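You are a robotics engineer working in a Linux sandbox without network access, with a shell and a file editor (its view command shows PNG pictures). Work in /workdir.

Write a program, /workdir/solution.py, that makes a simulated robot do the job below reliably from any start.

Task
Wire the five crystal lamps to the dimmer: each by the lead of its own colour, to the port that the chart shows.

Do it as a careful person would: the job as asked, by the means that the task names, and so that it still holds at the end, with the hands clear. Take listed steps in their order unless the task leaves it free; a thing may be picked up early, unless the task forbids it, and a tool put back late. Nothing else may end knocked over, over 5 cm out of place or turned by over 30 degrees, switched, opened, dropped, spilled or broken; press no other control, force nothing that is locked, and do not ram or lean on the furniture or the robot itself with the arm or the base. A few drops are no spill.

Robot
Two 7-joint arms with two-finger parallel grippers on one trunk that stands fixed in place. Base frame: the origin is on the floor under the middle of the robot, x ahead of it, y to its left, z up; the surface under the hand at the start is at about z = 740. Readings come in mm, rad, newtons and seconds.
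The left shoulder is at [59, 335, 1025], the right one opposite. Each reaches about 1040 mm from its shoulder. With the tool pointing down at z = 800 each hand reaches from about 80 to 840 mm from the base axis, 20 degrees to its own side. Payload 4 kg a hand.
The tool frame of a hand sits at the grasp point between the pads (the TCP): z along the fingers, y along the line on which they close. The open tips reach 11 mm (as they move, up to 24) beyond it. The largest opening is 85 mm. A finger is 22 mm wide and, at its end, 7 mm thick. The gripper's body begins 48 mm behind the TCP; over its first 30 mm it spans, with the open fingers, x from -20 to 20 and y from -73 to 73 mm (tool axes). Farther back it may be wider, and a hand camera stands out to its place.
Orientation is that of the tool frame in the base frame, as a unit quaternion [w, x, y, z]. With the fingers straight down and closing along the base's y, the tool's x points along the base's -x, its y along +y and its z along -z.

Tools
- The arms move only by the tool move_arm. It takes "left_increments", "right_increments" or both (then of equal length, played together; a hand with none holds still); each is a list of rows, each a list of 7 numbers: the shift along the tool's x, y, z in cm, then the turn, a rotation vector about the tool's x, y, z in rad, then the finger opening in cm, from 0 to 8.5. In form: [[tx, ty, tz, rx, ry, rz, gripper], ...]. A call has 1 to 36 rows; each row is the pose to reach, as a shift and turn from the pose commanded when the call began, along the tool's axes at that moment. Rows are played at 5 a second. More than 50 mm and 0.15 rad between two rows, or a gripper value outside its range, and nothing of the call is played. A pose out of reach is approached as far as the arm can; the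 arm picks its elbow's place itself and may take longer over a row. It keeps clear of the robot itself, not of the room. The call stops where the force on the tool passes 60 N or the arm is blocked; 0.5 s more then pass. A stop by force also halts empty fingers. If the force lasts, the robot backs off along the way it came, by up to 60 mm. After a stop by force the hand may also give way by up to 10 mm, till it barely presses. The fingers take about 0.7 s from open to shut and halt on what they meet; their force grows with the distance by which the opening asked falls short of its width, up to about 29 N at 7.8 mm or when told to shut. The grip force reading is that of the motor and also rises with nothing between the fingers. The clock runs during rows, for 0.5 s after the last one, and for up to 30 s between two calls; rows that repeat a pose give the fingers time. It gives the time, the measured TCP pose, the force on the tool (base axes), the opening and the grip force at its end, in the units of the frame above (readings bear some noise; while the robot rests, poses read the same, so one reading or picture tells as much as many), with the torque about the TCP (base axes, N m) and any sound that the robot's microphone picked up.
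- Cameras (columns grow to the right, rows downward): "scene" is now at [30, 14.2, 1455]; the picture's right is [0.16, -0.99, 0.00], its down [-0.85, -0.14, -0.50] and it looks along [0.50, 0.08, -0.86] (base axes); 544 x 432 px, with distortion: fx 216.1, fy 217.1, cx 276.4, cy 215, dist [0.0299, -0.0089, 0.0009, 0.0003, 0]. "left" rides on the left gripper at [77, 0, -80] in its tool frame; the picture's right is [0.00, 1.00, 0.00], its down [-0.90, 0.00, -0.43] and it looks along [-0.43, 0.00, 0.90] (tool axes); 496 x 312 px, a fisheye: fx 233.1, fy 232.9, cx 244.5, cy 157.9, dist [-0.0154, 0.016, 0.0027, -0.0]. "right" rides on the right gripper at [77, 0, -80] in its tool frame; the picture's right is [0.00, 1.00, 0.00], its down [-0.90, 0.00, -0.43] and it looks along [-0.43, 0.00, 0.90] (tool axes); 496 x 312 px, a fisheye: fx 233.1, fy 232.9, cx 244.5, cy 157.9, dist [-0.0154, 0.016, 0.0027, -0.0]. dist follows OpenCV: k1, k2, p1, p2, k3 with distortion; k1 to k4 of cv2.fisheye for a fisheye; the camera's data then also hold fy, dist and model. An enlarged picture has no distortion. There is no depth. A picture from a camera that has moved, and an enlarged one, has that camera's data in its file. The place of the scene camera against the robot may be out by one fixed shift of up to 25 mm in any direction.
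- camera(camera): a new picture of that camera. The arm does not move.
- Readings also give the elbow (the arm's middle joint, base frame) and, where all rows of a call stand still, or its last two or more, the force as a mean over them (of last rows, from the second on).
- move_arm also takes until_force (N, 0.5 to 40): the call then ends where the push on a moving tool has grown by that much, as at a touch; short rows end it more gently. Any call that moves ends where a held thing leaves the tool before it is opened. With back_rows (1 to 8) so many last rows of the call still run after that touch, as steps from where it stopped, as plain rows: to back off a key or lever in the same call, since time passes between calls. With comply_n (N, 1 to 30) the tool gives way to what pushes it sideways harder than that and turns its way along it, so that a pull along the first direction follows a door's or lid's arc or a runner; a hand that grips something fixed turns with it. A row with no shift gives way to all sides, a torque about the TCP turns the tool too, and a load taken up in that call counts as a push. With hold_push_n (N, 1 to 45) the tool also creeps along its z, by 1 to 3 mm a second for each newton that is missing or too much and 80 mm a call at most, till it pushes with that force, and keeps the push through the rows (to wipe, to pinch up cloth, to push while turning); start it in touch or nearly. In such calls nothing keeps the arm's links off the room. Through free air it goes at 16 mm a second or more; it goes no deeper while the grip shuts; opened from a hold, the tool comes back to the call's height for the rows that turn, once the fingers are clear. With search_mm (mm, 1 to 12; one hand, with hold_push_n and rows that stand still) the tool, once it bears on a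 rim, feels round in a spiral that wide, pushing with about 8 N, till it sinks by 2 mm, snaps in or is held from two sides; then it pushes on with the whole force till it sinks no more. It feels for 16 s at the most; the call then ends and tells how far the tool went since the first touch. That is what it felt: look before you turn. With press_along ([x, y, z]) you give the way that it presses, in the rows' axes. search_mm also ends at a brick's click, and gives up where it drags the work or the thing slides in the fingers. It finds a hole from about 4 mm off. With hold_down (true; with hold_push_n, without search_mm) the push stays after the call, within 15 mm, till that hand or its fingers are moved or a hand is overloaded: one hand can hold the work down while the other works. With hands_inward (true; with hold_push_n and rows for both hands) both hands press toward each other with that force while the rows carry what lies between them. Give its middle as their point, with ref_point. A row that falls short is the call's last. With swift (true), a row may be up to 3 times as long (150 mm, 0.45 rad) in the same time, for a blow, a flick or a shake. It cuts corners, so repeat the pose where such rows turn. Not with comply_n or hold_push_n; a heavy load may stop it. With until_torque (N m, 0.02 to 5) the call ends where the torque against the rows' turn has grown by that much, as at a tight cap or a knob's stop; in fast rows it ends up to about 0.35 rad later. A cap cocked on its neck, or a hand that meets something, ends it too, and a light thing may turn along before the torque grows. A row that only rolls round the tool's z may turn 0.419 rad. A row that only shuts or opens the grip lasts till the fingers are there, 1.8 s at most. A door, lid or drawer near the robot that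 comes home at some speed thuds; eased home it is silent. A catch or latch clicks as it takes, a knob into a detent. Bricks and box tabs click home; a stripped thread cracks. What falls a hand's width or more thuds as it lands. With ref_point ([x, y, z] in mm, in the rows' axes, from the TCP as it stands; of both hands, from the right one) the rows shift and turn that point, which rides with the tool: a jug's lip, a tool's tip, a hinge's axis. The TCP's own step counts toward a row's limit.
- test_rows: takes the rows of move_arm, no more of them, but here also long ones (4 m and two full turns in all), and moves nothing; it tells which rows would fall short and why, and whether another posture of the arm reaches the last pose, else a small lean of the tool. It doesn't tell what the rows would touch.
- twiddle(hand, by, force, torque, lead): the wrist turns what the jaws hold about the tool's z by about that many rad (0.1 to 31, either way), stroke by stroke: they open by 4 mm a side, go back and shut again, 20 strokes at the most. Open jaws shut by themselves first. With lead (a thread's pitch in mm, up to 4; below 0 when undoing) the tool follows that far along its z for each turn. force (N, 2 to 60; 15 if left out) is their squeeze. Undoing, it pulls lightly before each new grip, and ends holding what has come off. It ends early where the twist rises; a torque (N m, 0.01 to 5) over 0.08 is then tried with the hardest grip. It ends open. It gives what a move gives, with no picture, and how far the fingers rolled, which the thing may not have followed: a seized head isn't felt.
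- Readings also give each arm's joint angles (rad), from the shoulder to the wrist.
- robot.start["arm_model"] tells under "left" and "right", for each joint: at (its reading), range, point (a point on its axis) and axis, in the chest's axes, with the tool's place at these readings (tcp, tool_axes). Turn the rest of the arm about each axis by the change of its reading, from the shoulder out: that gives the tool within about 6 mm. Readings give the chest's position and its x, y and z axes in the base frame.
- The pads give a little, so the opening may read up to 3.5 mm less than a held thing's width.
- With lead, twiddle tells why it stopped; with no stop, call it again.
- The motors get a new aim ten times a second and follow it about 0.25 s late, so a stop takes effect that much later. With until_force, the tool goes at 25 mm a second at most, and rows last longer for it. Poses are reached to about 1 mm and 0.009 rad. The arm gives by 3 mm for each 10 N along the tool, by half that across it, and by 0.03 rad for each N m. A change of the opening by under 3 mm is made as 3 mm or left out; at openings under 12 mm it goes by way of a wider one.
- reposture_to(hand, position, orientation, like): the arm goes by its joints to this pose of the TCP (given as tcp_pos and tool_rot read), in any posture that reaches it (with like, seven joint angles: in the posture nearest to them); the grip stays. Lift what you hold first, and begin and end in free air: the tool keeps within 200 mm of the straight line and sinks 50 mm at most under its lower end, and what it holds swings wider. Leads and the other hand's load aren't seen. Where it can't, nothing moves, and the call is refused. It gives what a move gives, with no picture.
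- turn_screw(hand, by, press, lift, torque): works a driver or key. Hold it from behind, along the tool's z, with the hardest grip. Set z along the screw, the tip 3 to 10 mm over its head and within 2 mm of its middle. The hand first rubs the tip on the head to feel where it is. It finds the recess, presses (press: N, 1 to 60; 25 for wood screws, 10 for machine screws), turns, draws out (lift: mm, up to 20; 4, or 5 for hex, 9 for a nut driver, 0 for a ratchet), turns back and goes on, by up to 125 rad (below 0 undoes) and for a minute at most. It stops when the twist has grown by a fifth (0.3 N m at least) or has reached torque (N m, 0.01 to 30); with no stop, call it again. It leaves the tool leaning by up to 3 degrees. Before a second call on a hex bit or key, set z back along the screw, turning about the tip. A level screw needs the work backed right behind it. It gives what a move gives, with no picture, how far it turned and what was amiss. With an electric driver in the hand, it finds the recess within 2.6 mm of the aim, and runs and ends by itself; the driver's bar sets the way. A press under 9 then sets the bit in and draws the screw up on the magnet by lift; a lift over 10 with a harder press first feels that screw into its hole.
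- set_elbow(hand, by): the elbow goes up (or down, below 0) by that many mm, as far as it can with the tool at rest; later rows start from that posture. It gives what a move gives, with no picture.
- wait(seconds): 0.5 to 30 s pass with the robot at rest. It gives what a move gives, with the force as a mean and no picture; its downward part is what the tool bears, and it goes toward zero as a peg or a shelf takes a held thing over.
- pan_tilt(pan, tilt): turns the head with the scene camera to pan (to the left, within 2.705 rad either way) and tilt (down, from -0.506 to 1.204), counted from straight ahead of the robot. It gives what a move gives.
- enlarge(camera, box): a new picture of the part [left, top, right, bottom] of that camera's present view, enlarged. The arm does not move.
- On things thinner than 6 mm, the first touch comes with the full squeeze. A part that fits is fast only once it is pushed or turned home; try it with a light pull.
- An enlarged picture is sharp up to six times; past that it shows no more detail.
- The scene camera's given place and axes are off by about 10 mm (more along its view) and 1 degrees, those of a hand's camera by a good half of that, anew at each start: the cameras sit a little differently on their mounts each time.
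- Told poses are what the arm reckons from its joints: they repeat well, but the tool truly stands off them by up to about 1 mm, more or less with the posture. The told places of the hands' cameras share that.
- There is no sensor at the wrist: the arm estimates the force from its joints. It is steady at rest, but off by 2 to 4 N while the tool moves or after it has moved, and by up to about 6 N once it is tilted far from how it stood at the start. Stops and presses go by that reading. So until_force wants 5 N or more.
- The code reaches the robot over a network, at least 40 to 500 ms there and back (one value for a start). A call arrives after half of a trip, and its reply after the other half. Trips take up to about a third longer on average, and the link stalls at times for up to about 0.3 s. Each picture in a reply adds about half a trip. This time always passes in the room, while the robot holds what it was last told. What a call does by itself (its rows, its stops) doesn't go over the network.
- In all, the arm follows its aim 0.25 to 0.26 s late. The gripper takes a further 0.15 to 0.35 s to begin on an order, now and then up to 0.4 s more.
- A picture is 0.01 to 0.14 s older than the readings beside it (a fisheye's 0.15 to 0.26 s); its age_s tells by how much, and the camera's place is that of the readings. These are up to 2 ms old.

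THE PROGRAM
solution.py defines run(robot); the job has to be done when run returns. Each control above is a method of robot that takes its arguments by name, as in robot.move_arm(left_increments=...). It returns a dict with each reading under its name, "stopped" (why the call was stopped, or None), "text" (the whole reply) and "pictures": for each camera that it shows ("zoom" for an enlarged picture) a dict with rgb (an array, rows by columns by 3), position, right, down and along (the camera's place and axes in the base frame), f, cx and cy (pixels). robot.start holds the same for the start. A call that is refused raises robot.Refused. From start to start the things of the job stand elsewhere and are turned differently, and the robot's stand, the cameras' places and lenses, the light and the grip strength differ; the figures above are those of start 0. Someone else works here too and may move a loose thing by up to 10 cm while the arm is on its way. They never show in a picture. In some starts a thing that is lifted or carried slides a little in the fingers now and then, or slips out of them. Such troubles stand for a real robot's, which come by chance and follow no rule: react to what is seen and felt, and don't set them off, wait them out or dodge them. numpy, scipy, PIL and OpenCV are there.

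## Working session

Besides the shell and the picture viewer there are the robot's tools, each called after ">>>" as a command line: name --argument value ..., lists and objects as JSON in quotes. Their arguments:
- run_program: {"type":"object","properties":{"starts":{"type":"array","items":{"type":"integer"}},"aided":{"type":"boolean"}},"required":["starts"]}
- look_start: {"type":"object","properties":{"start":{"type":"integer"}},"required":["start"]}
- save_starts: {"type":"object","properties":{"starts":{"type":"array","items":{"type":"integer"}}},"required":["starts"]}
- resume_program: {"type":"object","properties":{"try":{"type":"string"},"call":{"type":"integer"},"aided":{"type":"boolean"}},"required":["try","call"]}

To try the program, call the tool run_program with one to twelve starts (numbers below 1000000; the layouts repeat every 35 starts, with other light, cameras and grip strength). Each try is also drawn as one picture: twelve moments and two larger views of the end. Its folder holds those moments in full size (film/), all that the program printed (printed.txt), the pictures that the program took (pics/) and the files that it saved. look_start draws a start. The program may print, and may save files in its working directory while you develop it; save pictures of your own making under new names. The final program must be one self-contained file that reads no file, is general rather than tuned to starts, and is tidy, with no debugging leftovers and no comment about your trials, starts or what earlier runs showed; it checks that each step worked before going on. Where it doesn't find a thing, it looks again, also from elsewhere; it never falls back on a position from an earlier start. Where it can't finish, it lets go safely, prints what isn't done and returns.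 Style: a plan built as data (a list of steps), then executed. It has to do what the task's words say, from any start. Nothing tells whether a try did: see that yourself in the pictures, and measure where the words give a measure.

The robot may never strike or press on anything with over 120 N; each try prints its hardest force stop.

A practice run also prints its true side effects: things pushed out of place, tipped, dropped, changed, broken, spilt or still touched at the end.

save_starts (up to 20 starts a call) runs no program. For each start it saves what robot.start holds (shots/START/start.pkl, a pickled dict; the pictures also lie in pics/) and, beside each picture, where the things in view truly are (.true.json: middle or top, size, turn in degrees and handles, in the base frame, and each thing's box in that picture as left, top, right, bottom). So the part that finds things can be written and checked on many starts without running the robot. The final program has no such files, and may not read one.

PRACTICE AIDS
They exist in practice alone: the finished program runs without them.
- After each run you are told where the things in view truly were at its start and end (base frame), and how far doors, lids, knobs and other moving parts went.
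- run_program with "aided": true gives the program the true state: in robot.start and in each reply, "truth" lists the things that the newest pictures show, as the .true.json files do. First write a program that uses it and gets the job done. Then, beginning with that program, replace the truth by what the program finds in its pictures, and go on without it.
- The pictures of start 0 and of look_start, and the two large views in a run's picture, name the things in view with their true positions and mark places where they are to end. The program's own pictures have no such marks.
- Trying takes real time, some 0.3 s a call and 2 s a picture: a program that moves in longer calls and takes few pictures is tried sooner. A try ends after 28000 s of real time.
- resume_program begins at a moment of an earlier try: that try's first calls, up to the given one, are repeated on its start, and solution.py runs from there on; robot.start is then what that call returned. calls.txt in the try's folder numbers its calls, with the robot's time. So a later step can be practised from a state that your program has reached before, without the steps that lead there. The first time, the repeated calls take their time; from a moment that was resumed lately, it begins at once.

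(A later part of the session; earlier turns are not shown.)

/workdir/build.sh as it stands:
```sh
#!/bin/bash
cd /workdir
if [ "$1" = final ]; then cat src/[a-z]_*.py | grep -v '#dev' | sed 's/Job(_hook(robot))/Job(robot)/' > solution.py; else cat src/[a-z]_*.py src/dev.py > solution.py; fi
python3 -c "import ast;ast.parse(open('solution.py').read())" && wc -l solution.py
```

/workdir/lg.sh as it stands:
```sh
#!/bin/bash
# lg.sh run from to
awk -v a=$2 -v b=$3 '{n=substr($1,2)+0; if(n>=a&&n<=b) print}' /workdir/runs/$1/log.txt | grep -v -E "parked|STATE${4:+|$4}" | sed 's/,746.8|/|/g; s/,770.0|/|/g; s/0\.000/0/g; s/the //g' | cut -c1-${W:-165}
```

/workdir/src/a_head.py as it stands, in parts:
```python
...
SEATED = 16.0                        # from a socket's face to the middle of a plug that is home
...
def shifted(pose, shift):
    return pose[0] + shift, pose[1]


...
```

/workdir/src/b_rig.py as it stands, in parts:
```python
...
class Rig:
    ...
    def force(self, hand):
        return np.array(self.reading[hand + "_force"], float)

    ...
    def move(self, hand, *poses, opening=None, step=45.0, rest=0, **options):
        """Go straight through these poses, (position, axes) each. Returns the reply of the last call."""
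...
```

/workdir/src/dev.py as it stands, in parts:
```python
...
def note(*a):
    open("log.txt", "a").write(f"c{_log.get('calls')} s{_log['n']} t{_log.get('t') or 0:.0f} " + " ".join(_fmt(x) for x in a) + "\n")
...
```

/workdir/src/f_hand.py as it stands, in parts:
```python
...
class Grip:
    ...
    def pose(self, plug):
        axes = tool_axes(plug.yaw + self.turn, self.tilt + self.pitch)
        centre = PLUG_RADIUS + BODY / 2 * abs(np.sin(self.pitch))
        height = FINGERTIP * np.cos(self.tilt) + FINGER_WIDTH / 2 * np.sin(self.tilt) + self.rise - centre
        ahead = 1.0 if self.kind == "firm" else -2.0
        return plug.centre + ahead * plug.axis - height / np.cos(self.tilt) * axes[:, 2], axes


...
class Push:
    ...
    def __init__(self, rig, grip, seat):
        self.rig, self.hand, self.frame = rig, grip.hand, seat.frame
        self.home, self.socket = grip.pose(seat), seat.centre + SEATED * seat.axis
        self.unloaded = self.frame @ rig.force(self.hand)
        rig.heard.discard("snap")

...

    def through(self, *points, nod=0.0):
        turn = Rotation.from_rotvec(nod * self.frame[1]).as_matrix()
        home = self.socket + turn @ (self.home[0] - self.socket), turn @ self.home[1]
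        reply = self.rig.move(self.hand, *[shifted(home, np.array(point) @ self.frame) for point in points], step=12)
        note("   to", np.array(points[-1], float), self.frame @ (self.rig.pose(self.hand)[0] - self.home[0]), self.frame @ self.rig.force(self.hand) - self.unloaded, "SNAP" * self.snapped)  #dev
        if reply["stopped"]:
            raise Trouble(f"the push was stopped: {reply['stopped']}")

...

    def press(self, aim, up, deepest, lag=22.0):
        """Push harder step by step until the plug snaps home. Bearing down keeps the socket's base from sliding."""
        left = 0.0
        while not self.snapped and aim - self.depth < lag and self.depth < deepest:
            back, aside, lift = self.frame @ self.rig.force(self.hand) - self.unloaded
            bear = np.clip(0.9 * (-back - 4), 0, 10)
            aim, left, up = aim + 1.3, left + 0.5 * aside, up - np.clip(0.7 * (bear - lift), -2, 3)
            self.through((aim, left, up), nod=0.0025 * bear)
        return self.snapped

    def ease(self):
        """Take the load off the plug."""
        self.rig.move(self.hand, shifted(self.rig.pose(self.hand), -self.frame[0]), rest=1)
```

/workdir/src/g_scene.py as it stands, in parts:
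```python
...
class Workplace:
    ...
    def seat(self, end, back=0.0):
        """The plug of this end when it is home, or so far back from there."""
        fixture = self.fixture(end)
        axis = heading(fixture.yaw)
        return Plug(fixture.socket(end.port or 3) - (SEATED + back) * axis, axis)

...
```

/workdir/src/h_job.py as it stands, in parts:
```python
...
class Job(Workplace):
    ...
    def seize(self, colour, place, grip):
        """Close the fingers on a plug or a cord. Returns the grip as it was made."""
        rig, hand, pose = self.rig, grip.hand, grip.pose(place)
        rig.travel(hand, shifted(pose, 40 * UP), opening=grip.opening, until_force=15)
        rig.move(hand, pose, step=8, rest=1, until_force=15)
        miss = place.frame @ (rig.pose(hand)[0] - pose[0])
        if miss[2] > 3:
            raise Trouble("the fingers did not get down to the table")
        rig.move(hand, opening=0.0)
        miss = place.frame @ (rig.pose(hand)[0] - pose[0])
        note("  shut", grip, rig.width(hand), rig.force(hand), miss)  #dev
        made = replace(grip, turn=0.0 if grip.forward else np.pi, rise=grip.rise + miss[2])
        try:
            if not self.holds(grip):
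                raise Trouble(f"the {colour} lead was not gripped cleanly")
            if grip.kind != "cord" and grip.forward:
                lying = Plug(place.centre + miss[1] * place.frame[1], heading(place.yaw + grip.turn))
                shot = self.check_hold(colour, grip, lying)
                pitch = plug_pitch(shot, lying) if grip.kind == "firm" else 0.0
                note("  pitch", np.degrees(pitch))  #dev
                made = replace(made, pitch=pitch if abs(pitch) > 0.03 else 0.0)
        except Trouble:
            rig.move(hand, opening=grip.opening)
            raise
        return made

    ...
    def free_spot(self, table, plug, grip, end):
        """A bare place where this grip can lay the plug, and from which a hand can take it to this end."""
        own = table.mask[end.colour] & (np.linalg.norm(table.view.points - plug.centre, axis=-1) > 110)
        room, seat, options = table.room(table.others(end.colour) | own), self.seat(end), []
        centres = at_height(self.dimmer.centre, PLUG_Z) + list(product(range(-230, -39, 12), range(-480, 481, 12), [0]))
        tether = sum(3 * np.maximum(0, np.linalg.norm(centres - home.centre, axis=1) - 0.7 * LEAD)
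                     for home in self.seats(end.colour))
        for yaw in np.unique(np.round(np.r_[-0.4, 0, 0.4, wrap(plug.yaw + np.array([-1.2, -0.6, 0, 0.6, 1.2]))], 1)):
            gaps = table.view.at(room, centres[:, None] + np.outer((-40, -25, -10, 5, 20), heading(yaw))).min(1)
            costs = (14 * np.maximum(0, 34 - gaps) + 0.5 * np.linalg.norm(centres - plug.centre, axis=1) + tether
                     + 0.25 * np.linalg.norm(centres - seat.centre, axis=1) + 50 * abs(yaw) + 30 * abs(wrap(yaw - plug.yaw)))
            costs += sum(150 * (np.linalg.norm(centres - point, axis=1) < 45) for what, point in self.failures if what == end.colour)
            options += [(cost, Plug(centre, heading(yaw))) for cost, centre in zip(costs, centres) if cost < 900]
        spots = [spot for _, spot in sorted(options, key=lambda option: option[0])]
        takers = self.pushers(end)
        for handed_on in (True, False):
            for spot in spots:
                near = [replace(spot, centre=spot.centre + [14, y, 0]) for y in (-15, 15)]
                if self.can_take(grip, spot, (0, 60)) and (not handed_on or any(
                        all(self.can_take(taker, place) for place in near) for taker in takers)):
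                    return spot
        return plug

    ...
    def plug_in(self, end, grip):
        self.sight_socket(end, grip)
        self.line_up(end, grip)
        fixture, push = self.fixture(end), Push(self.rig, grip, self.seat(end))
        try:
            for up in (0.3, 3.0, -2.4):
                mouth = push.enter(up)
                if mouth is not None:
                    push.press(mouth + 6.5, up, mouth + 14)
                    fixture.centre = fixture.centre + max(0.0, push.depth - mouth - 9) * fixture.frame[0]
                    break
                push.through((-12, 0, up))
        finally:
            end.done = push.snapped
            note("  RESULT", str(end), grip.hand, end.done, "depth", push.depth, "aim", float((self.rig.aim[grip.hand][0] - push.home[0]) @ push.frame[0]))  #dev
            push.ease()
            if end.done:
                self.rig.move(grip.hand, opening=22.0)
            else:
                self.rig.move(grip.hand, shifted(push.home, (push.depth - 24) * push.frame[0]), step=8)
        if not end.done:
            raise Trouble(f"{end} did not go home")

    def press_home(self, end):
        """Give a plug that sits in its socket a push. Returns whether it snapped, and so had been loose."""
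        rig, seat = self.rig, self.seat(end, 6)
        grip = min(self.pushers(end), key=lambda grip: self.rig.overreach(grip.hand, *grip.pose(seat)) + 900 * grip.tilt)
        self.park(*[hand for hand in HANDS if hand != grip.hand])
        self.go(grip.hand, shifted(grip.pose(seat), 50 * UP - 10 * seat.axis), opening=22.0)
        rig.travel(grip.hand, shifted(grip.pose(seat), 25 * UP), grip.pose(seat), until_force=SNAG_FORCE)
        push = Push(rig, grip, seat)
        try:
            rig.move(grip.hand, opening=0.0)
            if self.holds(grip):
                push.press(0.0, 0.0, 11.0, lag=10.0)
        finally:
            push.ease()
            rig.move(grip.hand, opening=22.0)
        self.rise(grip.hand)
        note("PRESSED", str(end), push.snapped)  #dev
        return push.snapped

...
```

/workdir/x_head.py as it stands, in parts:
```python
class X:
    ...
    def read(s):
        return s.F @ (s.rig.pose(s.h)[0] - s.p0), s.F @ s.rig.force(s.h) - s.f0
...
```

```bash
cd /workdir && python3 sm.py 031_start5 | cut -c1-220; ./lg.sh 031_start5 159 172; grep -n -E "^(16[3-9]|170)" runs/031_start5/calls.txt | cut -c1-260
```

```text
== 031_start5 18 moves; peaks 12 22 18 15 11 12 20 16 5 15
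c58 s30 pu (603,-205|-21) r0.1 =>L 12N
c84 s37 pu (647,-96|-20) l0.26,y0.4 spot(603,-108|0)
c99 s42 pu (603,-106|-7) l0.1 =>1 22N
c129 s49 gr (499,-34|-19) r0.1 =>L 18N
c159 s56 gr (602,85|53) opt[62,14,70] !fingers did not get down to table
c168 s60 gr (602,84|53) opt[57.5,64,70] l0.1 =>5 15N
c200 s67 or (620,-29|-7) fill0.51 !orange plug could not be made out
c207 s71 or (492,228|49) l0.1 =>L 11N
c234 s78 or (617,21|-72) !DRAW orange (617,21|-72) 164 <l0,cord,y3> (574,144|-68) (459,249|-55) cord 0.000 l0.1,cord,y3.1 w3.2
c250 s83 or (549,137|-53) l0.1 =>2 12N
c278 s90 wh (484,-248|22) opt[49.5,17,70] l0.17,light,y-0.4 spot(435,-228|0)
c293 s95 wh (437,-226|14) l0.1 =>L 20N
c323 s102 wh (477,-210|-89) opt[95.8,14,70] r0.1,light spot(567,-168|0)
c338 s107 wh (560,-167|-43) l0.1 p4.6 =>4 16N
c369 s114 bl (554,394|-5) l0.1 spot(472,239|0)
c384 s119 bl (475,240|-26) opt[0.25,14.8,70] r0.1,y0.4 =>L 5N
c410 s126 bl (479,160|89) opt[61,14,70] l0.1,light spot(508,107|22)
c425 s131 bl (507,105|60) l0.1 p2.9 =>3 15N
c464 t886 !END []
c164 s59 t269 loose green [(607.3,89.3|52.5)]
c166 s60 t274 examine green <r0.1,firm,y-0.2> head (607.3,89.3|52.5) fine (602.6,85.0|53.6) 0.93 [T [0.22 -0.30 0.20] -0.57 90]
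c166 s60 t274   options [62.0 14.0 70]
c168 s60 t279 TROUBLE fingers did not get down to table
163:163 269.5 s enlarge
164:164 269.6 s enlarge
165:165 274.4 s move_arm
166:166 274.4 s enlarge
167:167 277.1 s move_arm
168:168 279.4 s move_arm
169:169 289.6 s move_arm
170:170 293.6 s move_arm
```

```bash
cd /workdir && cat src/c_maps.py src/d_find.py
```

```text
# ---------------------------------------------------------------------------------- maps and colours

class Map:
    """What pictures show of a plane: rows run along `first`, columns along `second`, `cell` mm apart."""

    def __init__(self, shots, centre, first, second, rows, columns, cell=1.0):
        self.shots, self.cell = shots, cell
        self.origin = centre + rows[0] * first + columns[0] * second
        self.basis = np.array([second, first])
        size = [int((span[1] - span[0]) / cell) + 1 for span in (columns, rows)]
        self.points = self.world(np.stack(np.meshgrid(np.arange(size[0]), np.arange(size[1])), -1))
        self.rgb, self.shown = colours_at(shots, self.points)

    @classmethod
    def level(cls, shots, centre, along, across, yaw=0.0, cell=1.0):
        return cls(shots, centre, heading(yaw), leftward(yaw), along, across, cell)

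    def world(self, uv):
        return self.origin + self.cell * np.asarray(uv, float) @ self.basis

    def pixel(self, points):
        """Where these points appear on the map, as seen from the camera."""
        eye, normal = self.shots[0].position, np.cross(*self.basis)
        rays, depth = np.asarray(points, float) - eye, (self.origin - eye) @ normal
        stretch = 1 / np.maximum(rays @ normal / depth, 0.05)
        return (eye + rays * stretch[..., None] - self.origin) @ self.basis.T / self.cell

    def at(self, layer, points):
        return sample(layer.astype(np.float32), self.pixel(points))

    def covered(self, corners):
        """Where a convex thing with these corners appears."""
        mask = np.zeros(self.shown.shape, np.uint8)
        cv2.fillConvexPoly(mask, cv2.convexHull(np.round(self.pixel(corners)).astype(np.int32)), 1)
        return mask > 0

    def hidden_by(self, fixtures):
        return np.any([self.covered(block(f.centre, f.yaw, *box)) for f in fixtures for box in f.boxes()], 0)


def colours_at(shots, points):
    """Colours at a grid of points from the first picture that shows each, matched in exposure."""
    rgb, shown = shots[0].warp(points)
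    rgb = rgb.astype(np.float32)
    for shot in shots[1:]:
        other, also = shot.warp(points)
        both = shown & also
        gain = np.median((rgb[both] + 1) / (other[both] + 1.0), 0) if both.sum() > 200 else 1.0
        rgb[also & ~shown] = other[also & ~shown] * gain
        shown = shown | also
    return rgb, shown


def disc(diameter):
    size = int(round(diameter)) | 1
    return cv2.getStructuringElement(cv2.MORPH_ELLIPSE, (size, size))


def morph(image, operation, diameter):
    if image.dtype == bool:
        return cv2.morphologyEx(image.astype(np.uint8), operation, disc(diameter)) > 0
    return cv2.morphologyEx(image, operation, disc(diameter))


def ramp(value, low, high):
    return np.clip((value - low) / (high - low), 0.0, 1.0).astype(np.float32)


def circle(radius, count):
    angles = np.arange(count) * 2 * np.pi / count
    return radius * np.stack([np.cos(angles), np.sin(angles)], -1)


def around(image, offsets):
    """The image's values at each of these offsets from every pixel."""
    size = image.shape[::-1]
    return np.array([cv2.warpAffine(image, np.array([[1, 0, -du], [0, 1, -dv]], np.float32), size,
                                    borderMode=cv2.BORDER_REPLICATE) for du, dv in offsets])


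class Tones:
    """Log brightness and log colour ratios of an image that has `scale` pixels for each mm."""

    def __init__(self, rgb, scale=1.0):
        log = np.log(cv2.GaussianBlur(rgb.astype(np.float32), (0, 0), 0.6) + 10)
        self.scale = scale
        self.light = log.mean(-1)
        self.chroma = np.dstack([log[..., 0] - log[..., 1], log[..., 2] - log[..., 1]])
        pale = (np.abs(self.chroma).max(-1) < 0.45) & (self.light > np.log(55))
        pale = pale if pale.sum() > 50 else np.ones_like(pale)
        greenish = pale & (self.chroma[..., 0] <= np.percentile(self.chroma[pale][:, 0], 60))
        self.table_light = float(np.median(self.light[greenish]))
        self.chroma -= np.median(self.chroma[greenish], 0)
        self.strength = np.linalg.norm(self.chroma, axis=-1)

    def likeness(self, colour):
        """From 0 to 1: how much each pixel looks like a lead of this colour on the table."""
        if colour == "white":
            size = int(20 * self.scale) | 1
            ground = cv2.morphologyEx(np.maximum(self.light, self.table_light - 0.5), cv2.MORPH_OPEN,
                                      np.ones((size, size), np.uint8))
            raised = self.light - np.maximum(ground, self.table_light - 0.3)
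            fringe = morph(self.likeness("orange") > 0.6, cv2.MORPH_DILATE, 4 + self.scale)
            return (ramp(raised + self.chroma[..., 0], 0.12, 0.30) * ramp(self.strength, 0.45, 0.30)
                    * ramp(self.chroma[..., 0], 0.02, 0.07) * ~fringe)
        along = self.chroma @ np.array(HUES[colour], np.float32)
        return ramp(along, 0.16, 0.44) * ramp(along / np.maximum(self.strength, 1e-3), 0.74, 0.86)

    def unlike(self, colour):
        """Which pixels are clearly not of this colour, however they are shaded."""
        if colour == "white":
            return self.strength > 0.45
        return (self.chroma @ np.array(HUES[colour]) < np.maximum(0.12, 0.6 * self.strength)) & (self.light > np.log(45))

# ---------------------------------------------------------------------------------- finding things

@dataclass
class Fixture:
    """A lamp or the dimmer: the middle of its sockets, and the heading in which plugs go in."""
    centre: np.ndarray
    yaw: float
    is_dimmer: bool = False

    @property
    def frame(self):
        return np.array([heading(self.yaw), leftward(self.yaw), UP])

    def socket(self, port=3):
        return self.centre + (3 - port) * PORT_PITCH * leftward(self.yaw)

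    def boxes(self):
        """Spans ahead of, left of and above its centre that enclose it."""
        if self.is_dimmer:
            return [((0, 110), (-100, 100), (-30, 38))]
        return [((0, 130), (-39, 39), (-30, 26)), ((40, 130), (-45, 45), (26, 172))]

    def shows_hole(self, shots):
        """Whether the head camera's pictures show a lamp's dark hole about where it should be."""
        light = Tones(Map.level(shots, self.centre, (-22, 22), (-22, 22)).rgb).light
        return hole_depth(light)[10:-10, 10:-10].max() > 0.18

    def distance(self, points):
        local = (points - self.centre) @ self.frame.T
        return np.min([np.linalg.norm(local - np.clip(local, *np.array(box).T), axis=-1)
                       for box in self.boxes()], 0)


@dataclass
class Plug:
    """A plug: the middle of its body, and the unit vector from there to its pin."""
    centre: np.ndarray
    axis: np.ndarray

    @property
    def yaw(self):
        return float(np.arctan2(self.axis[1], self.axis[0]))

    @property
    def frame(self):
        return np.array([self.axis, leftward(self.yaw), UP])


def find_dimmer(shots):
    """The dimmer in the head camera's pictures: a dark box, placed by its front foot."""
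    view = Map.level(shots, np.array([0.0, 0.0, TABLE]), (300, 1100), (-600, 600), cell=2.0)
    tones = Tones(view.rgb)
    dark = (tones.light < tones.table_light - 0.55) & (tones.strength < 0.4) & view.shown
    dark = morph(morph(dark, cv2.MORPH_CLOSE, 6), cv2.MORPH_OPEN, 22)
    best = None
    for contour in cv2.findContours(dark.astype(np.uint8), cv2.RETR_EXTERNAL, cv2.CHAIN_APPROX_NONE)[0]:
        corners = view.world(cv2.boxPoints(cv2.minAreaRect(contour)))
        a, b = min(zip(corners, np.roll(corners, 1, 0)), key=lambda edge: edge[0][0] + edge[1][0])
        area = cv2.contourArea(contour) * view.cell ** 2
        misfit = abs(np.linalg.norm(a - b) / 215 - 1) + abs(area / 37000 - 1)
        if misfit < 0.7 and (best is None or misfit < best[0]):
            left = (a - b) * np.sign(a[1] - b[1])
            best = misfit, Fixture(at_height((a + b) / 2, SOCKET_Z), float(np.arctan2(-left[0], left[1])), True)


def refine_dimmer(shots, dimmer):
    """The dimmer placed by its row of rings and the ends of its foot, near a rough estimate."""
    view = Map.level(shots, dimmer.centre, (-70, 60), (-170, 170), dimmer.yaw, cell=0.5)
    tones = Tones(view.rgb)
    ring = np.sort(around(tones.light, circle(9.0, 8)), 0)[:5].mean(0)
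    ringness = np.maximum(ring - np.maximum(tones.light, around(tones.light, circle(19.0, 12)).max(0)), -0.1)
    dark = ramp(tones.table_light - tones.light, 0.4, 0.8)
    ahead, left, turn = np.array(list(product(range(-18, 19), range(-40, 41), np.arange(-0.16, 0.17, 0.016)))).T
    centres = dimmer.centre + np.outer(ahead, heading(dimmer.yaw)) + np.outer(left, leftward(dimmer.yaw))
    lefts = np.stack([-np.sin(dimmer.yaw + turn), np.cos(dimmer.yaw + turn), 0 * turn], -1)
    scores = sum(view.at(ringness, centres + k * PORT_PITCH * lefts) for k in range(-2, 3))
    for offset, weight in ((-112, -0.3), (-92, 0.3), (92, 0.3), (112, -0.3)):
        scores += weight * view.at(dark, centres + offset * lefts - 25 * UP)
    best = int(np.argmax(scores))
    return Fixture(centres[best], dimmer.yaw + turn[best], True)


def top_print(shots, dimmer, spare=0):
    """A grey map of the print on the dimmer's top, and of so much more all round it."""
    spans = (4 - spare, 104 + spare), (-94 - spare, 94 + spare)
    view = Map.level(shots, at_height(dimmer.centre, DIMMER_TOP), *spans, dimmer.yaw, cell=2.0)
    return cv2.GaussianBlur(view.rgb.mean(-1), (0, 0), 1.0)


def follow_dimmer(shots, dimmer, pattern):
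    """The dimmer, found by this pattern of its top near where it stood; None if it is not seen."""
    best, spare = (0.6, None), 140
    for turn in sorted(np.arange(-16, 17) * 0.05, key=abs):
        turned = replace(dimmer, yaw=dimmer.yaw + turn)
        match = cv2.matchTemplate(top_print(shots, turned, spare), pattern, cv2.TM_CCOEFF_NORMED)
        _, score, _, (column, row) = cv2.minMaxLoc(match)
        if score > best[0]:
            best = score, replace(turned, centre=dimmer.centre + [2 * row - spare, 2 * column - spare, 0] @ turned.frame)
        if score > 0.92:
            break
    return best[1]


def shows_plug(shots, seat, colour):
    """Whether the head camera's pictures show a plug of this colour at this seat."""
    tones = Tones(Map.level(shots, seat.centre + 4 * UP, (-90, 10), (-40, 40), seat.yaw).rgb)
    like = tones.likeness(colour) if colour in HUES else (tones.light > tones.table_light - 0.4) * (tones.strength < 0.45)
    return cv2.blur(like.astype(np.float32), (7, 13))[88:93, 32:49].max() > 0.6


def hole_depth(light):
    """How much darker each point of a map is than the even ground all round it."""
    stone = around(light, circle(8.0, 12))
    return stone.min(0) - cv2.GaussianBlur(light, (0, 0), 1.0) - 0.5 * stone.std(0)


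def find_lamps(shots, dimmer, colours=COLOURS):
    """Lamps by colour in the head camera's pictures: a dark hole in grey stone, under a crystal."""
    view = Map.level(shots, dimmer.centre, (-190, 190), (-680, 680))
    tones = Tones(view.rgb)
    depth, stone = hole_depth(tones.light), around(tones.light, circle(8.0, 12))
    plain = cv2.blur(tones.strength, (21, 21)) < 0.33
    depth[~(plain & morph(view.shown, cv2.MORPH_ERODE, 20)) | (stone.min(0) < tones.table_light - 0.6)] = 0
    depth[dimmer.distance(view.points) < 12] = 0
    peaks = np.argwhere((depth > 0.22) & (depth == morph(depth, cv2.MORPH_DILATE, 41)))
    if len(peaks) < len(colours):
        return {}
    lamps = [Fixture(hole, face_heading(shots, hole, np.arange(-0.8, 0.8, 0.02))) for hole in view.world(peaks[:, ::-1])]
    crystal = np.array([[[72.0, y, z] for y in range(-36, 37, 2)] for z in range(44, 90, 2)])
    table = Tones(view.rgb[view.shown][None, ::7])
    scores = np.zeros((len(colours), len(lamps)))
    for k, lamp in enumerate(lamps):
        rgb, shown = colours_at(shots, lamp.centre + crystal @ lamp.frame)
        log = np.log(rgb + 10)
        chroma = np.dstack([log[..., 0] - log[..., 1], log[..., 2] - log[..., 1]])
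        strength = np.linalg.norm(chroma, axis=-1)
        for i, colour in enumerate(colours):
            if colour == "white":
                like = (strength < 0.3) & (log.mean(-1) > table.table_light - 0.1)
                share = 0.5 * (like & shown).mean() - (strength > 0.4).mean()
            else:
                share = ((chroma @ HUES[colour] > np.maximum(0.35, 0.8 * strength)) & shown).mean()
            scores[i, k] = min(share, 0.4) + 0.5 * depth[tuple(peaks[k])] if share > 0.1 else -1.0
    return {colours[i]: lamps[k] for i, k in zip(*linear_sum_assignment(-scores)) if scores[i, k] > 0}


def face_heading(shots, hole, yaws, across=(-31, 31), top=24):
    """Of these headings, the one at which the foot and top edges of the face round a hole run level."""
    heights = np.concatenate([np.arange(-36, -23, 0.5), np.arange(top - 8, top + 9, 0.5)])
    scores = []
    for yaw in yaws:
        face = hole + heights[:, None, None] * UP + np.linspace(*across, 63)[:, None] * leftward(yaw)
        above, below = (np.log(colours_at(shots, face + rise * UP)[0] + 10) for rise in (0.8, -0.8))
        step = np.sort(above - below, 1)[:, 14:-14].mean(1)
        contrast = np.linalg.norm(step, axis=-1) + 2 * step.std(-1)
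        scores.append(contrast[heights < 0].max() + contrast[heights > 0].max())
    return float(yaws[np.argmax(ndimage.gaussian_filter1d(scores, 0.025 / (yaws[1] - yaws[0])))])


def read_chart(shot):
    """The port of each colour: the chart has one bar for each, with port 1 at the top."""
    tones = Tones(shot.rgb)
    unit = shot.f / 950
    bars = {}
    for colour in HUES:
        mask = tones.likeness(colour) > 0.5
        thin = (mask & ~morph(morph(mask, cv2.MORPH_OPEN, 17 * unit), cv2.MORPH_DILATE, 5)).astype(np.uint8)
        long = cv2.morphologyEx(thin, cv2.MORPH_OPEN, np.ones((max(2, int(3 * unit)), int(24 * unit)), np.uint8))
        count, _, stats, centres = cv2.connectedComponentsWithStats(long)
        bars[colour] = [(centres[k], stats[k]) for k in range(1, count) if stats[k, 2] > 45 * unit]
    for choice in product(*bars.values()):
        middles = np.array([centre for centre, _ in choice])
        gaps = np.diff(np.sort(middles[:, 1]))
        steps = np.round(gaps / max(np.median(gaps), 1.0) - 0.1).clip(1)
        pitch = gaps.sum() / steps.sum()
        if (np.ptp(middles[:, 0]) > 50 * unit or steps.sum() > 4 or not 25 * unit < pitch < 70 * unit
                or np.abs(gaps / steps / pitch - 1).max() > 0.25):
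            continue
        order = np.argsort(middles[:, 1])
        ports = 1 + np.concatenate([[0], np.cumsum(steps)])
        if steps.sum() == 3:
            # The white bar is the first or the last: a dark number plate above tells which.
            top, stats = choice[order[0]]
            plate = np.array([stats[0] - 0.5 * pitch, top[1] - 1.05 * pitch]) + circle(0.3 * pitch, 16)
            ports += np.median(sample(tones.light, plate)) < tones.table_light - 0.5
        chart = {list(HUES)[k]: int(port) for k, port in zip(order, ports)}
        chart["white"] = 15 - sum(chart.values())
        return chart
    return None


def spot_plugs(view, like):
    """Plugs on a level map with this likeness to their colour: (score, Plug), the clearest first."""
    cell = view.cell
    thick = cv2.blur(like, (int(9 / cell),) * 2) > 0.62
    slim = cv2.blur(like, (int(45 / cell),) * 2) < 0.5
    stride = int(round(1.5 / cell))
    seeds = stride * np.argwhere((morph(thick, cv2.MORPH_DILATE, 9 / cell) & slim)[::stride, ::stride])[:, ::-1]
    if not len(seeds):
        return []
    parts = [(1.0, like, product(range(-13, 14, 3), (-4.5, 0, 4.5))),
             (-1.0, like, product(range(-12, 13, 6), (-12, 12))),
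             (-0.5, like, product((19, 22, 26), (-4, 4))),
             (-0.3, like, product((-21, -26), (-7, 7))),
             (-0.3, morph(like, cv2.MORPH_DILATE, 7 / cell), product((29, 33, 37), (0,))),
             (0.5, morph(like, cv2.MORPH_DILATE, 3 / cell), product((-19, -23, -27, -31, -35), (0,)))]
    parts = [(weight, layer, np.array(list(points), float)) for weight, layer, points in parts]
    yaws = np.arange(48) * np.pi / 24
    scores = np.zeros((len(yaws), len(seeds)))
    for k, yaw in enumerate(yaws):
        turn = np.array([heading(yaw), leftward(yaw)]) @ view.basis.T / cell
        for weight, layer, points in parts:
            scores[k] += weight * sample(layer, seeds[:, None] + points @ turn).mean(1)
    found = []
    while scores.max() > 0.8:
        k, i = np.unravel_index(np.argmax(scores), scores.shape)
        found.append((float(scores[k, i]), Plug(view.world(seeds[i]), heading(yaws[k]))))
        along = np.abs((view.world(seeds) - found[-1][1].centre) @ np.array([heading(yaws[k]), leftward(yaws[k])]).T)
        scores[:, (along[:, 0] < 30) & (along[:, 1] < 11)] = 0
    return found



class Table:
    """The table as the head camera sees it: where its top is, and where each colour lies."""

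    def __init__(self, shots, dimmer, fixtures):
        self.view = view = Map.level(shots, at_height(dimmer.centre, PLUG_Z), (-380, 130), (-620, 620))
        tones = Tones(view.rgb)
        self.hidden = view.hidden_by(fixtures)
        free = view.shown & ~self.hidden
        bare = free & (tones.strength < 0.13) & (np.abs(tones.light - tones.table_light) < 0.5)
        bare = largest_part(morph(morph(bare, cv2.MORPH_OPEN, 5), cv2.MORPH_CLOSE, 15))
        self.top = morph(morph(bare, cv2.MORPH_CLOSE, 45), cv2.MORPH_OPEN, 45)
        wood = morph(morph(tones.chroma @ HUES["orange"] > 0.16, cv2.MORPH_OPEN, 33), cv2.MORPH_CLOSE, 71)
        free &= view.covered(view.points[::4, ::4][self.top[::4, ::4]]) & ~morph(wood, cv2.MORPH_DILATE, 15)
        fronts = np.any([view.covered(block(f.centre, f.yaw, (0, 20), *f.boxes()[0][1:])) for f in fixtures], 0)
        self.like, self.mask = {}, {}
        for colour in COLOURS:
            like = tones.likeness(colour) * (free | fronts & (colour in HUES))
            self.mask[colour] = without_specks(morph(like > 0.35, cv2.MORPH_OPEN, 3), 25)
            if colour in HUES and self.mask[colour].any():
                like *= ramp(tones.strength / np.percentile(tones.strength[self.mask[colour]], 85), 0.35, 0.65)
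            self.like[colour] = like

    def others(self, colour):
        return np.any([mask for other, mask in self.mask.items() if other != colour], 0)

    def room(self, taken):
        """For each point of the map, how far it is from what is taken and from the table's edges."""
        return cv2.distanceTransform((self.top & np.logical_not(taken)).astype(np.uint8), cv2.DIST_L2, 3)

    def trail(self, colour, start):
        """Points along a lead, from near this start to its farthest visible part, through under other leads."""
        own, others = self.mask[colour], self.others(colour)
        bridges = morph(others | self.hidden, cv2.MORPH_DILATE, 7) & (self.distance(own) < 28)
        cells = 2 * np.argwhere((morph(own, cv2.MORPH_DILATE, 7) | bridges)[::2, ::2])
        points, seen = self.view.world(cells[:, ::-1]), own[tuple(cells.T)]
        gaps = np.where(seen, np.linalg.norm(points - at_height(start, PLUG_Z), axis=1), np.inf)
        if not seen.any() or gaps.min() > 30:
            return np.zeros((0, 3))
        cost = np.where(seen, 1 + 1 / (0.3 + self.distance(~own)[tuple(cells.T)]), np.where(others[tuple(cells.T)], 3, 5))
        a, b = cKDTree(cells).query_pairs(4.6, output_type="ndarray").T
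        weights = np.linalg.norm(cells[a] - cells[b], axis=1) * (cost[a] + cost[b])
        graph = sparse.coo_matrix((weights, (a, b)), shape=(len(cells),) * 2)
        far, before = dijkstra(graph, directed=False, indices=np.argmin(gaps), return_predecessors=True)
        way = [np.argmax(np.where(seen & np.isfinite(far), far, -1))]
        while before[way[-1]] >= 0:
            way.append(before[way[-1]])
        way = ndimage.gaussian_filter1d(points[way[::-1]], 1.0, axis=0, mode="nearest")
        run = np.r_[0, np.cumsum(np.linalg.norm(np.diff(way, axis=0), axis=1))]
        return np.stack([np.interp(np.arange(run[-1]), run, way[:, k]) for k in range(3)], -1)

    @staticmethod
    def distance(mask):
        return cv2.distanceTransform((~mask).astype(np.uint8), cv2.DIST_L2, 3)

    def pieces(self, colour):
        """The trails, a point for each mm, of the visible pieces of this lead."""
        rest, found = self.mask[colour].copy(), []
        while rest.sum() > 150 and len(found) < 3:
            largest = largest_part(rest)
            way = self.trail(colour, self.view.world(np.argwhere(largest)[0, ::-1]))
            way = self.trail(colour, way[-1]) if len(way) else way
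            rest &= ~largest
            if len(way) > 70 and not any(flat_distance(way[0], end) < 10 for other in found for end in other[[0, -1]]):
                found.append(way)
                line = np.zeros(rest.shape, np.uint8)
                cv2.polylines(line, [np.round(self.view.pixel(way)).astype(np.int32)], False, 1, 25)
                rest &= line == 0
        return found

    def plugs(self, colour, seats, doubt=lambda plug: 0.0):
        """The loose plugs of a lead that has these plugs home: by their shape, or as the free ends of its cord."""
        spotted = spot_plugs(self.view, self.like[colour])
        found = [(score, plug) for score, plug in spotted if score > 1.0 and len(self.trail(colour, plug.centre)) > 60]
        inland = self.room(False)
        for way in [piece[::order] for piece in self.pieces(colour) for order in (1, -1)]:
            guess = Plug(way[15], (way[6] - way[36]) / np.linalg.norm(way[6] - way[36]))
            fitting = [(score, plug) for score, plug in spotted
                       if flat_distance(plug.centre, guess.centre) < 16 and plug.axis @ guess.axis > 0.7]
            score, plug = fitting[0] if fitting else (0.8, guess)
            beyond = way[0] + np.array([14 * heading(guess.yaw + turn) for turn in np.arange(-1.2, 1.3, 0.2)])
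            score += 0.2 - 0.5 * self.view.at(self.mask[colour], beyond).max()
            found.append((score + min(0.0, self.view.at(inland, way[:1])[0] / 30 - 0.5), plug))
        homes = [self.view.world(self.view.pixel(seat.centre)) for seat in seats]
        plugs = []
        for _, plug in sorted(found, key=lambda option: doubt(option[1]) - option[0]):
            if (all(flat_distance(plug.centre, other.centre) > 12 for other in plugs)
                    and all(flat_distance(plug.centre + ahead * plug.axis, home) > 21 for home in homes for ahead in (0, 25))):
                plugs.append(plug)
        return plugs[:2 - len(seats)]

    def crossings(self, colour):
        """For each colour, how many mm of this lead it covers."""
        ways = np.concatenate(self.pieces(colour) + [np.zeros((0, 3))])
        return {other: int((self.view.at(self.mask[other], ways) > 0.5).sum()) for other in COLOURS}


def without_specks(mask, area):
    labels, _ = ndimage.label(mask, np.ones((3, 3)))
    return mask & (np.bincount(labels.ravel())[labels] >= area)


def largest_part(mask):
    labels, _ = ndimage.label(mask)
    return labels == 1 + np.argmax(np.bincount(labels[mask] - 1, minlength=1))
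```

```bash
cd /workdir && python3 - <<'E'
import re
p='src/f_hand.py'; s=open(p).read()
old=s[s.index("    def through(self, *points, nod=0.0):"):s.index("        note(\"   to\"")]
new='''    @property
    def load(self):
        return self.frame @ self.rig.force(self.hand) - self.unloaded

    def through(self, *points):
        reply = self.rig.move(self.hand, *[shifted(self.home, np.array(point) @ self.frame) for point in points])
'''
s=s.replace(old,new)
old=s[s.index("    def press(self"):s.index("    def ease(")]
new='''    def press(self, aim, up, mouth, thrusts=(12.0, 17.0)):
        """Push with up to 15 N step by step, then thrust: under a slow, hard push a plug creeps in the fingers."""
        left = 0.0
        while not self.snapped and aim - self.depth < 8 and self.depth < mouth + 12:
            _, aside, lift = self.load
            aim, left, up = aim + 1.3, left + 0.5 * aside, up - np.clip(0.7 * (2 - lift), -2, 3)
            self.through((aim, left, up))
        for thrust in thrusts:
            if not self.snapped and self.depth < mouth + 9:
                self.through((aim + thrust, left, up - thrust / 6))
                if not self.snapped:
                    aim = self.depth + 6
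                    self.through((aim, left, up))
        return self.snapped

'''
s=s.replace(old,new)
s=s.replace("self.frame @ self.rig.force(self.hand) - self.unloaded, \"SNAP\"","self.load, \"SNAP\"")
s=s.replace("""        self.home, self.socket = grip.pose(seat), seat.centre + SEATED * seat.axis
""","""        self.home = grip.pose(seat)
""")
open(p,'w').write(s)
p='src/h_job.py'; s=open(p).read()
s=s.replace("push.press(mouth + 6.5, up, mouth + 14)","push.press(mouth + 6.5, up, mouth)")
s=s.replace("push.press(0.0, 0.0, 11.0, lag=10.0)","push.press(0.0, 0.0, 0.0, thrusts=())")
s=s.replace("""        if miss[2] > 3:
""","""        if miss[2] > 3:
            note("  high", miss, rig.force(hand), str(rig.reading["stopped"])[:60])  #dev
""")
s=s.replace("""costs = (14 * np.maximum(0, 34 - gaps) + 0.5 * np.linalg.norm(centres - plug.centre, axis=1) + tether""","""costs = (14 * np.maximum(0, 34 - gaps) + toll * np.linalg.norm(centres - plug.centre, axis=1) + tether""")
s=s.replace("""        for yaw in np.unique(np.round(np.r_[-0.4""","""        toll = 0.5 if grip.kind == "firm" else 0.8
        for yaw in np.unique(np.round(np.r_[-0.4""")
open(p,'w').write(s)
E
./build.sh; cat sm.py
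```

```text
1730 solution.py
import sys,re,glob
# sm.py RUN [bad]  one line per advance
for f in sorted(glob.glob(f'runs/{sys.argv[1]}*/log.txt'),key=lambda f:int(re.search(r'start(\d+)',f).group(1))):
    rows=[]; cur=None; peak=0
    for l in open(f):
        l=l.rstrip(); c,s,t,rest=l.split(' ',3); r=rest.strip()
        if r.startswith('STATE'): cur=[f'{c} {s} {r[6:8]}']; rows.append(cur); peak=0; continue
        if cur is None: 
            if r.startswith(('STEP','NOHOLE')): rows.append([c,s,'!'+r[:90]])
            continue
        if m:=re.match(r'examine \w+ <(\S+?),\w+,y(\S+)> head \S+ fine \((-?\d+)\.\d,(-?\d+)\.\d,\S+\|(-?\d+)\.\d\) (\S+)',r): cur.append(f'({m[3]},{m[4]}|{m[5]})'+(f' fill{m[6]}' if float(m[6])<.85 else ''))
        elif m:=re.match(r'options \[(\S+)',r):
            if float(m[1])>0: cur.append('opt'+r[8:].replace('.0','').replace(' ',','))
        elif m:=re.match(r'shut <(\S+)> (\S+)',r): cur.append(m[1].replace(',y0.0','').replace(',firm','')+('' if 12.5<float(m[2])<14 else ' w'+m[2]))
        elif m:=re.match(r'pitch (\S+)',r):
            if abs(float(m[1]))>1.8: cur.append('p'+m[1])
        elif m:=re.match(r'to \[.*?\] \[.*?\] \[(\S+) \S+ \S+\] ?(SNAP)?',r):
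            if not m[2]: peak=max(peak,-float(m[1]))
        elif m:=re.match(r'RESULT the \w+ lead in (port \d|its lamp) \w+ (\w+)',r): cur.append(f"=>{m[1][-1].replace('p','L')} {peak:.0f}N"+('' if m[2]=='True' else ' FAIL'))
        elif m:=re.match(r'spot \((-?\d+)\.\d,(-?\d+)\.\d,\S+\|(-?\d+)',r): cur.append(f'spot({m[1]},{m[2]}|{m[3]})')
        elif r.startswith(('TROUBLE','STEP','RISE','UNDONE','MOVED','HEARD','lay_down','NOHOLE','WRONG','PRESSED','short')): cur.append('!'+r.replace('TROUBLE ','').replace('the ','')[:60])
        elif r.startswith('DRAW'): cur.append('!'+re.sub(r',746.8|\.\d','',r))
        elif r.startswith('cord'): cur.append('cord '+r.split()[-1])
        elif r.startswith('END'): rows.append([c,t,'!'+r])
    print('==',f.split('/')[1],len(rows)-1,'moves; peaks',' '.join(re.findall(r'(\d+)N',' '.join(' '.join(r) for r in rows))))
    for r in rows:
        line=' '.join(r)
        if len(sys.argv)<3 or '!' in line or 'FAIL' in line: print(line[:230])
```

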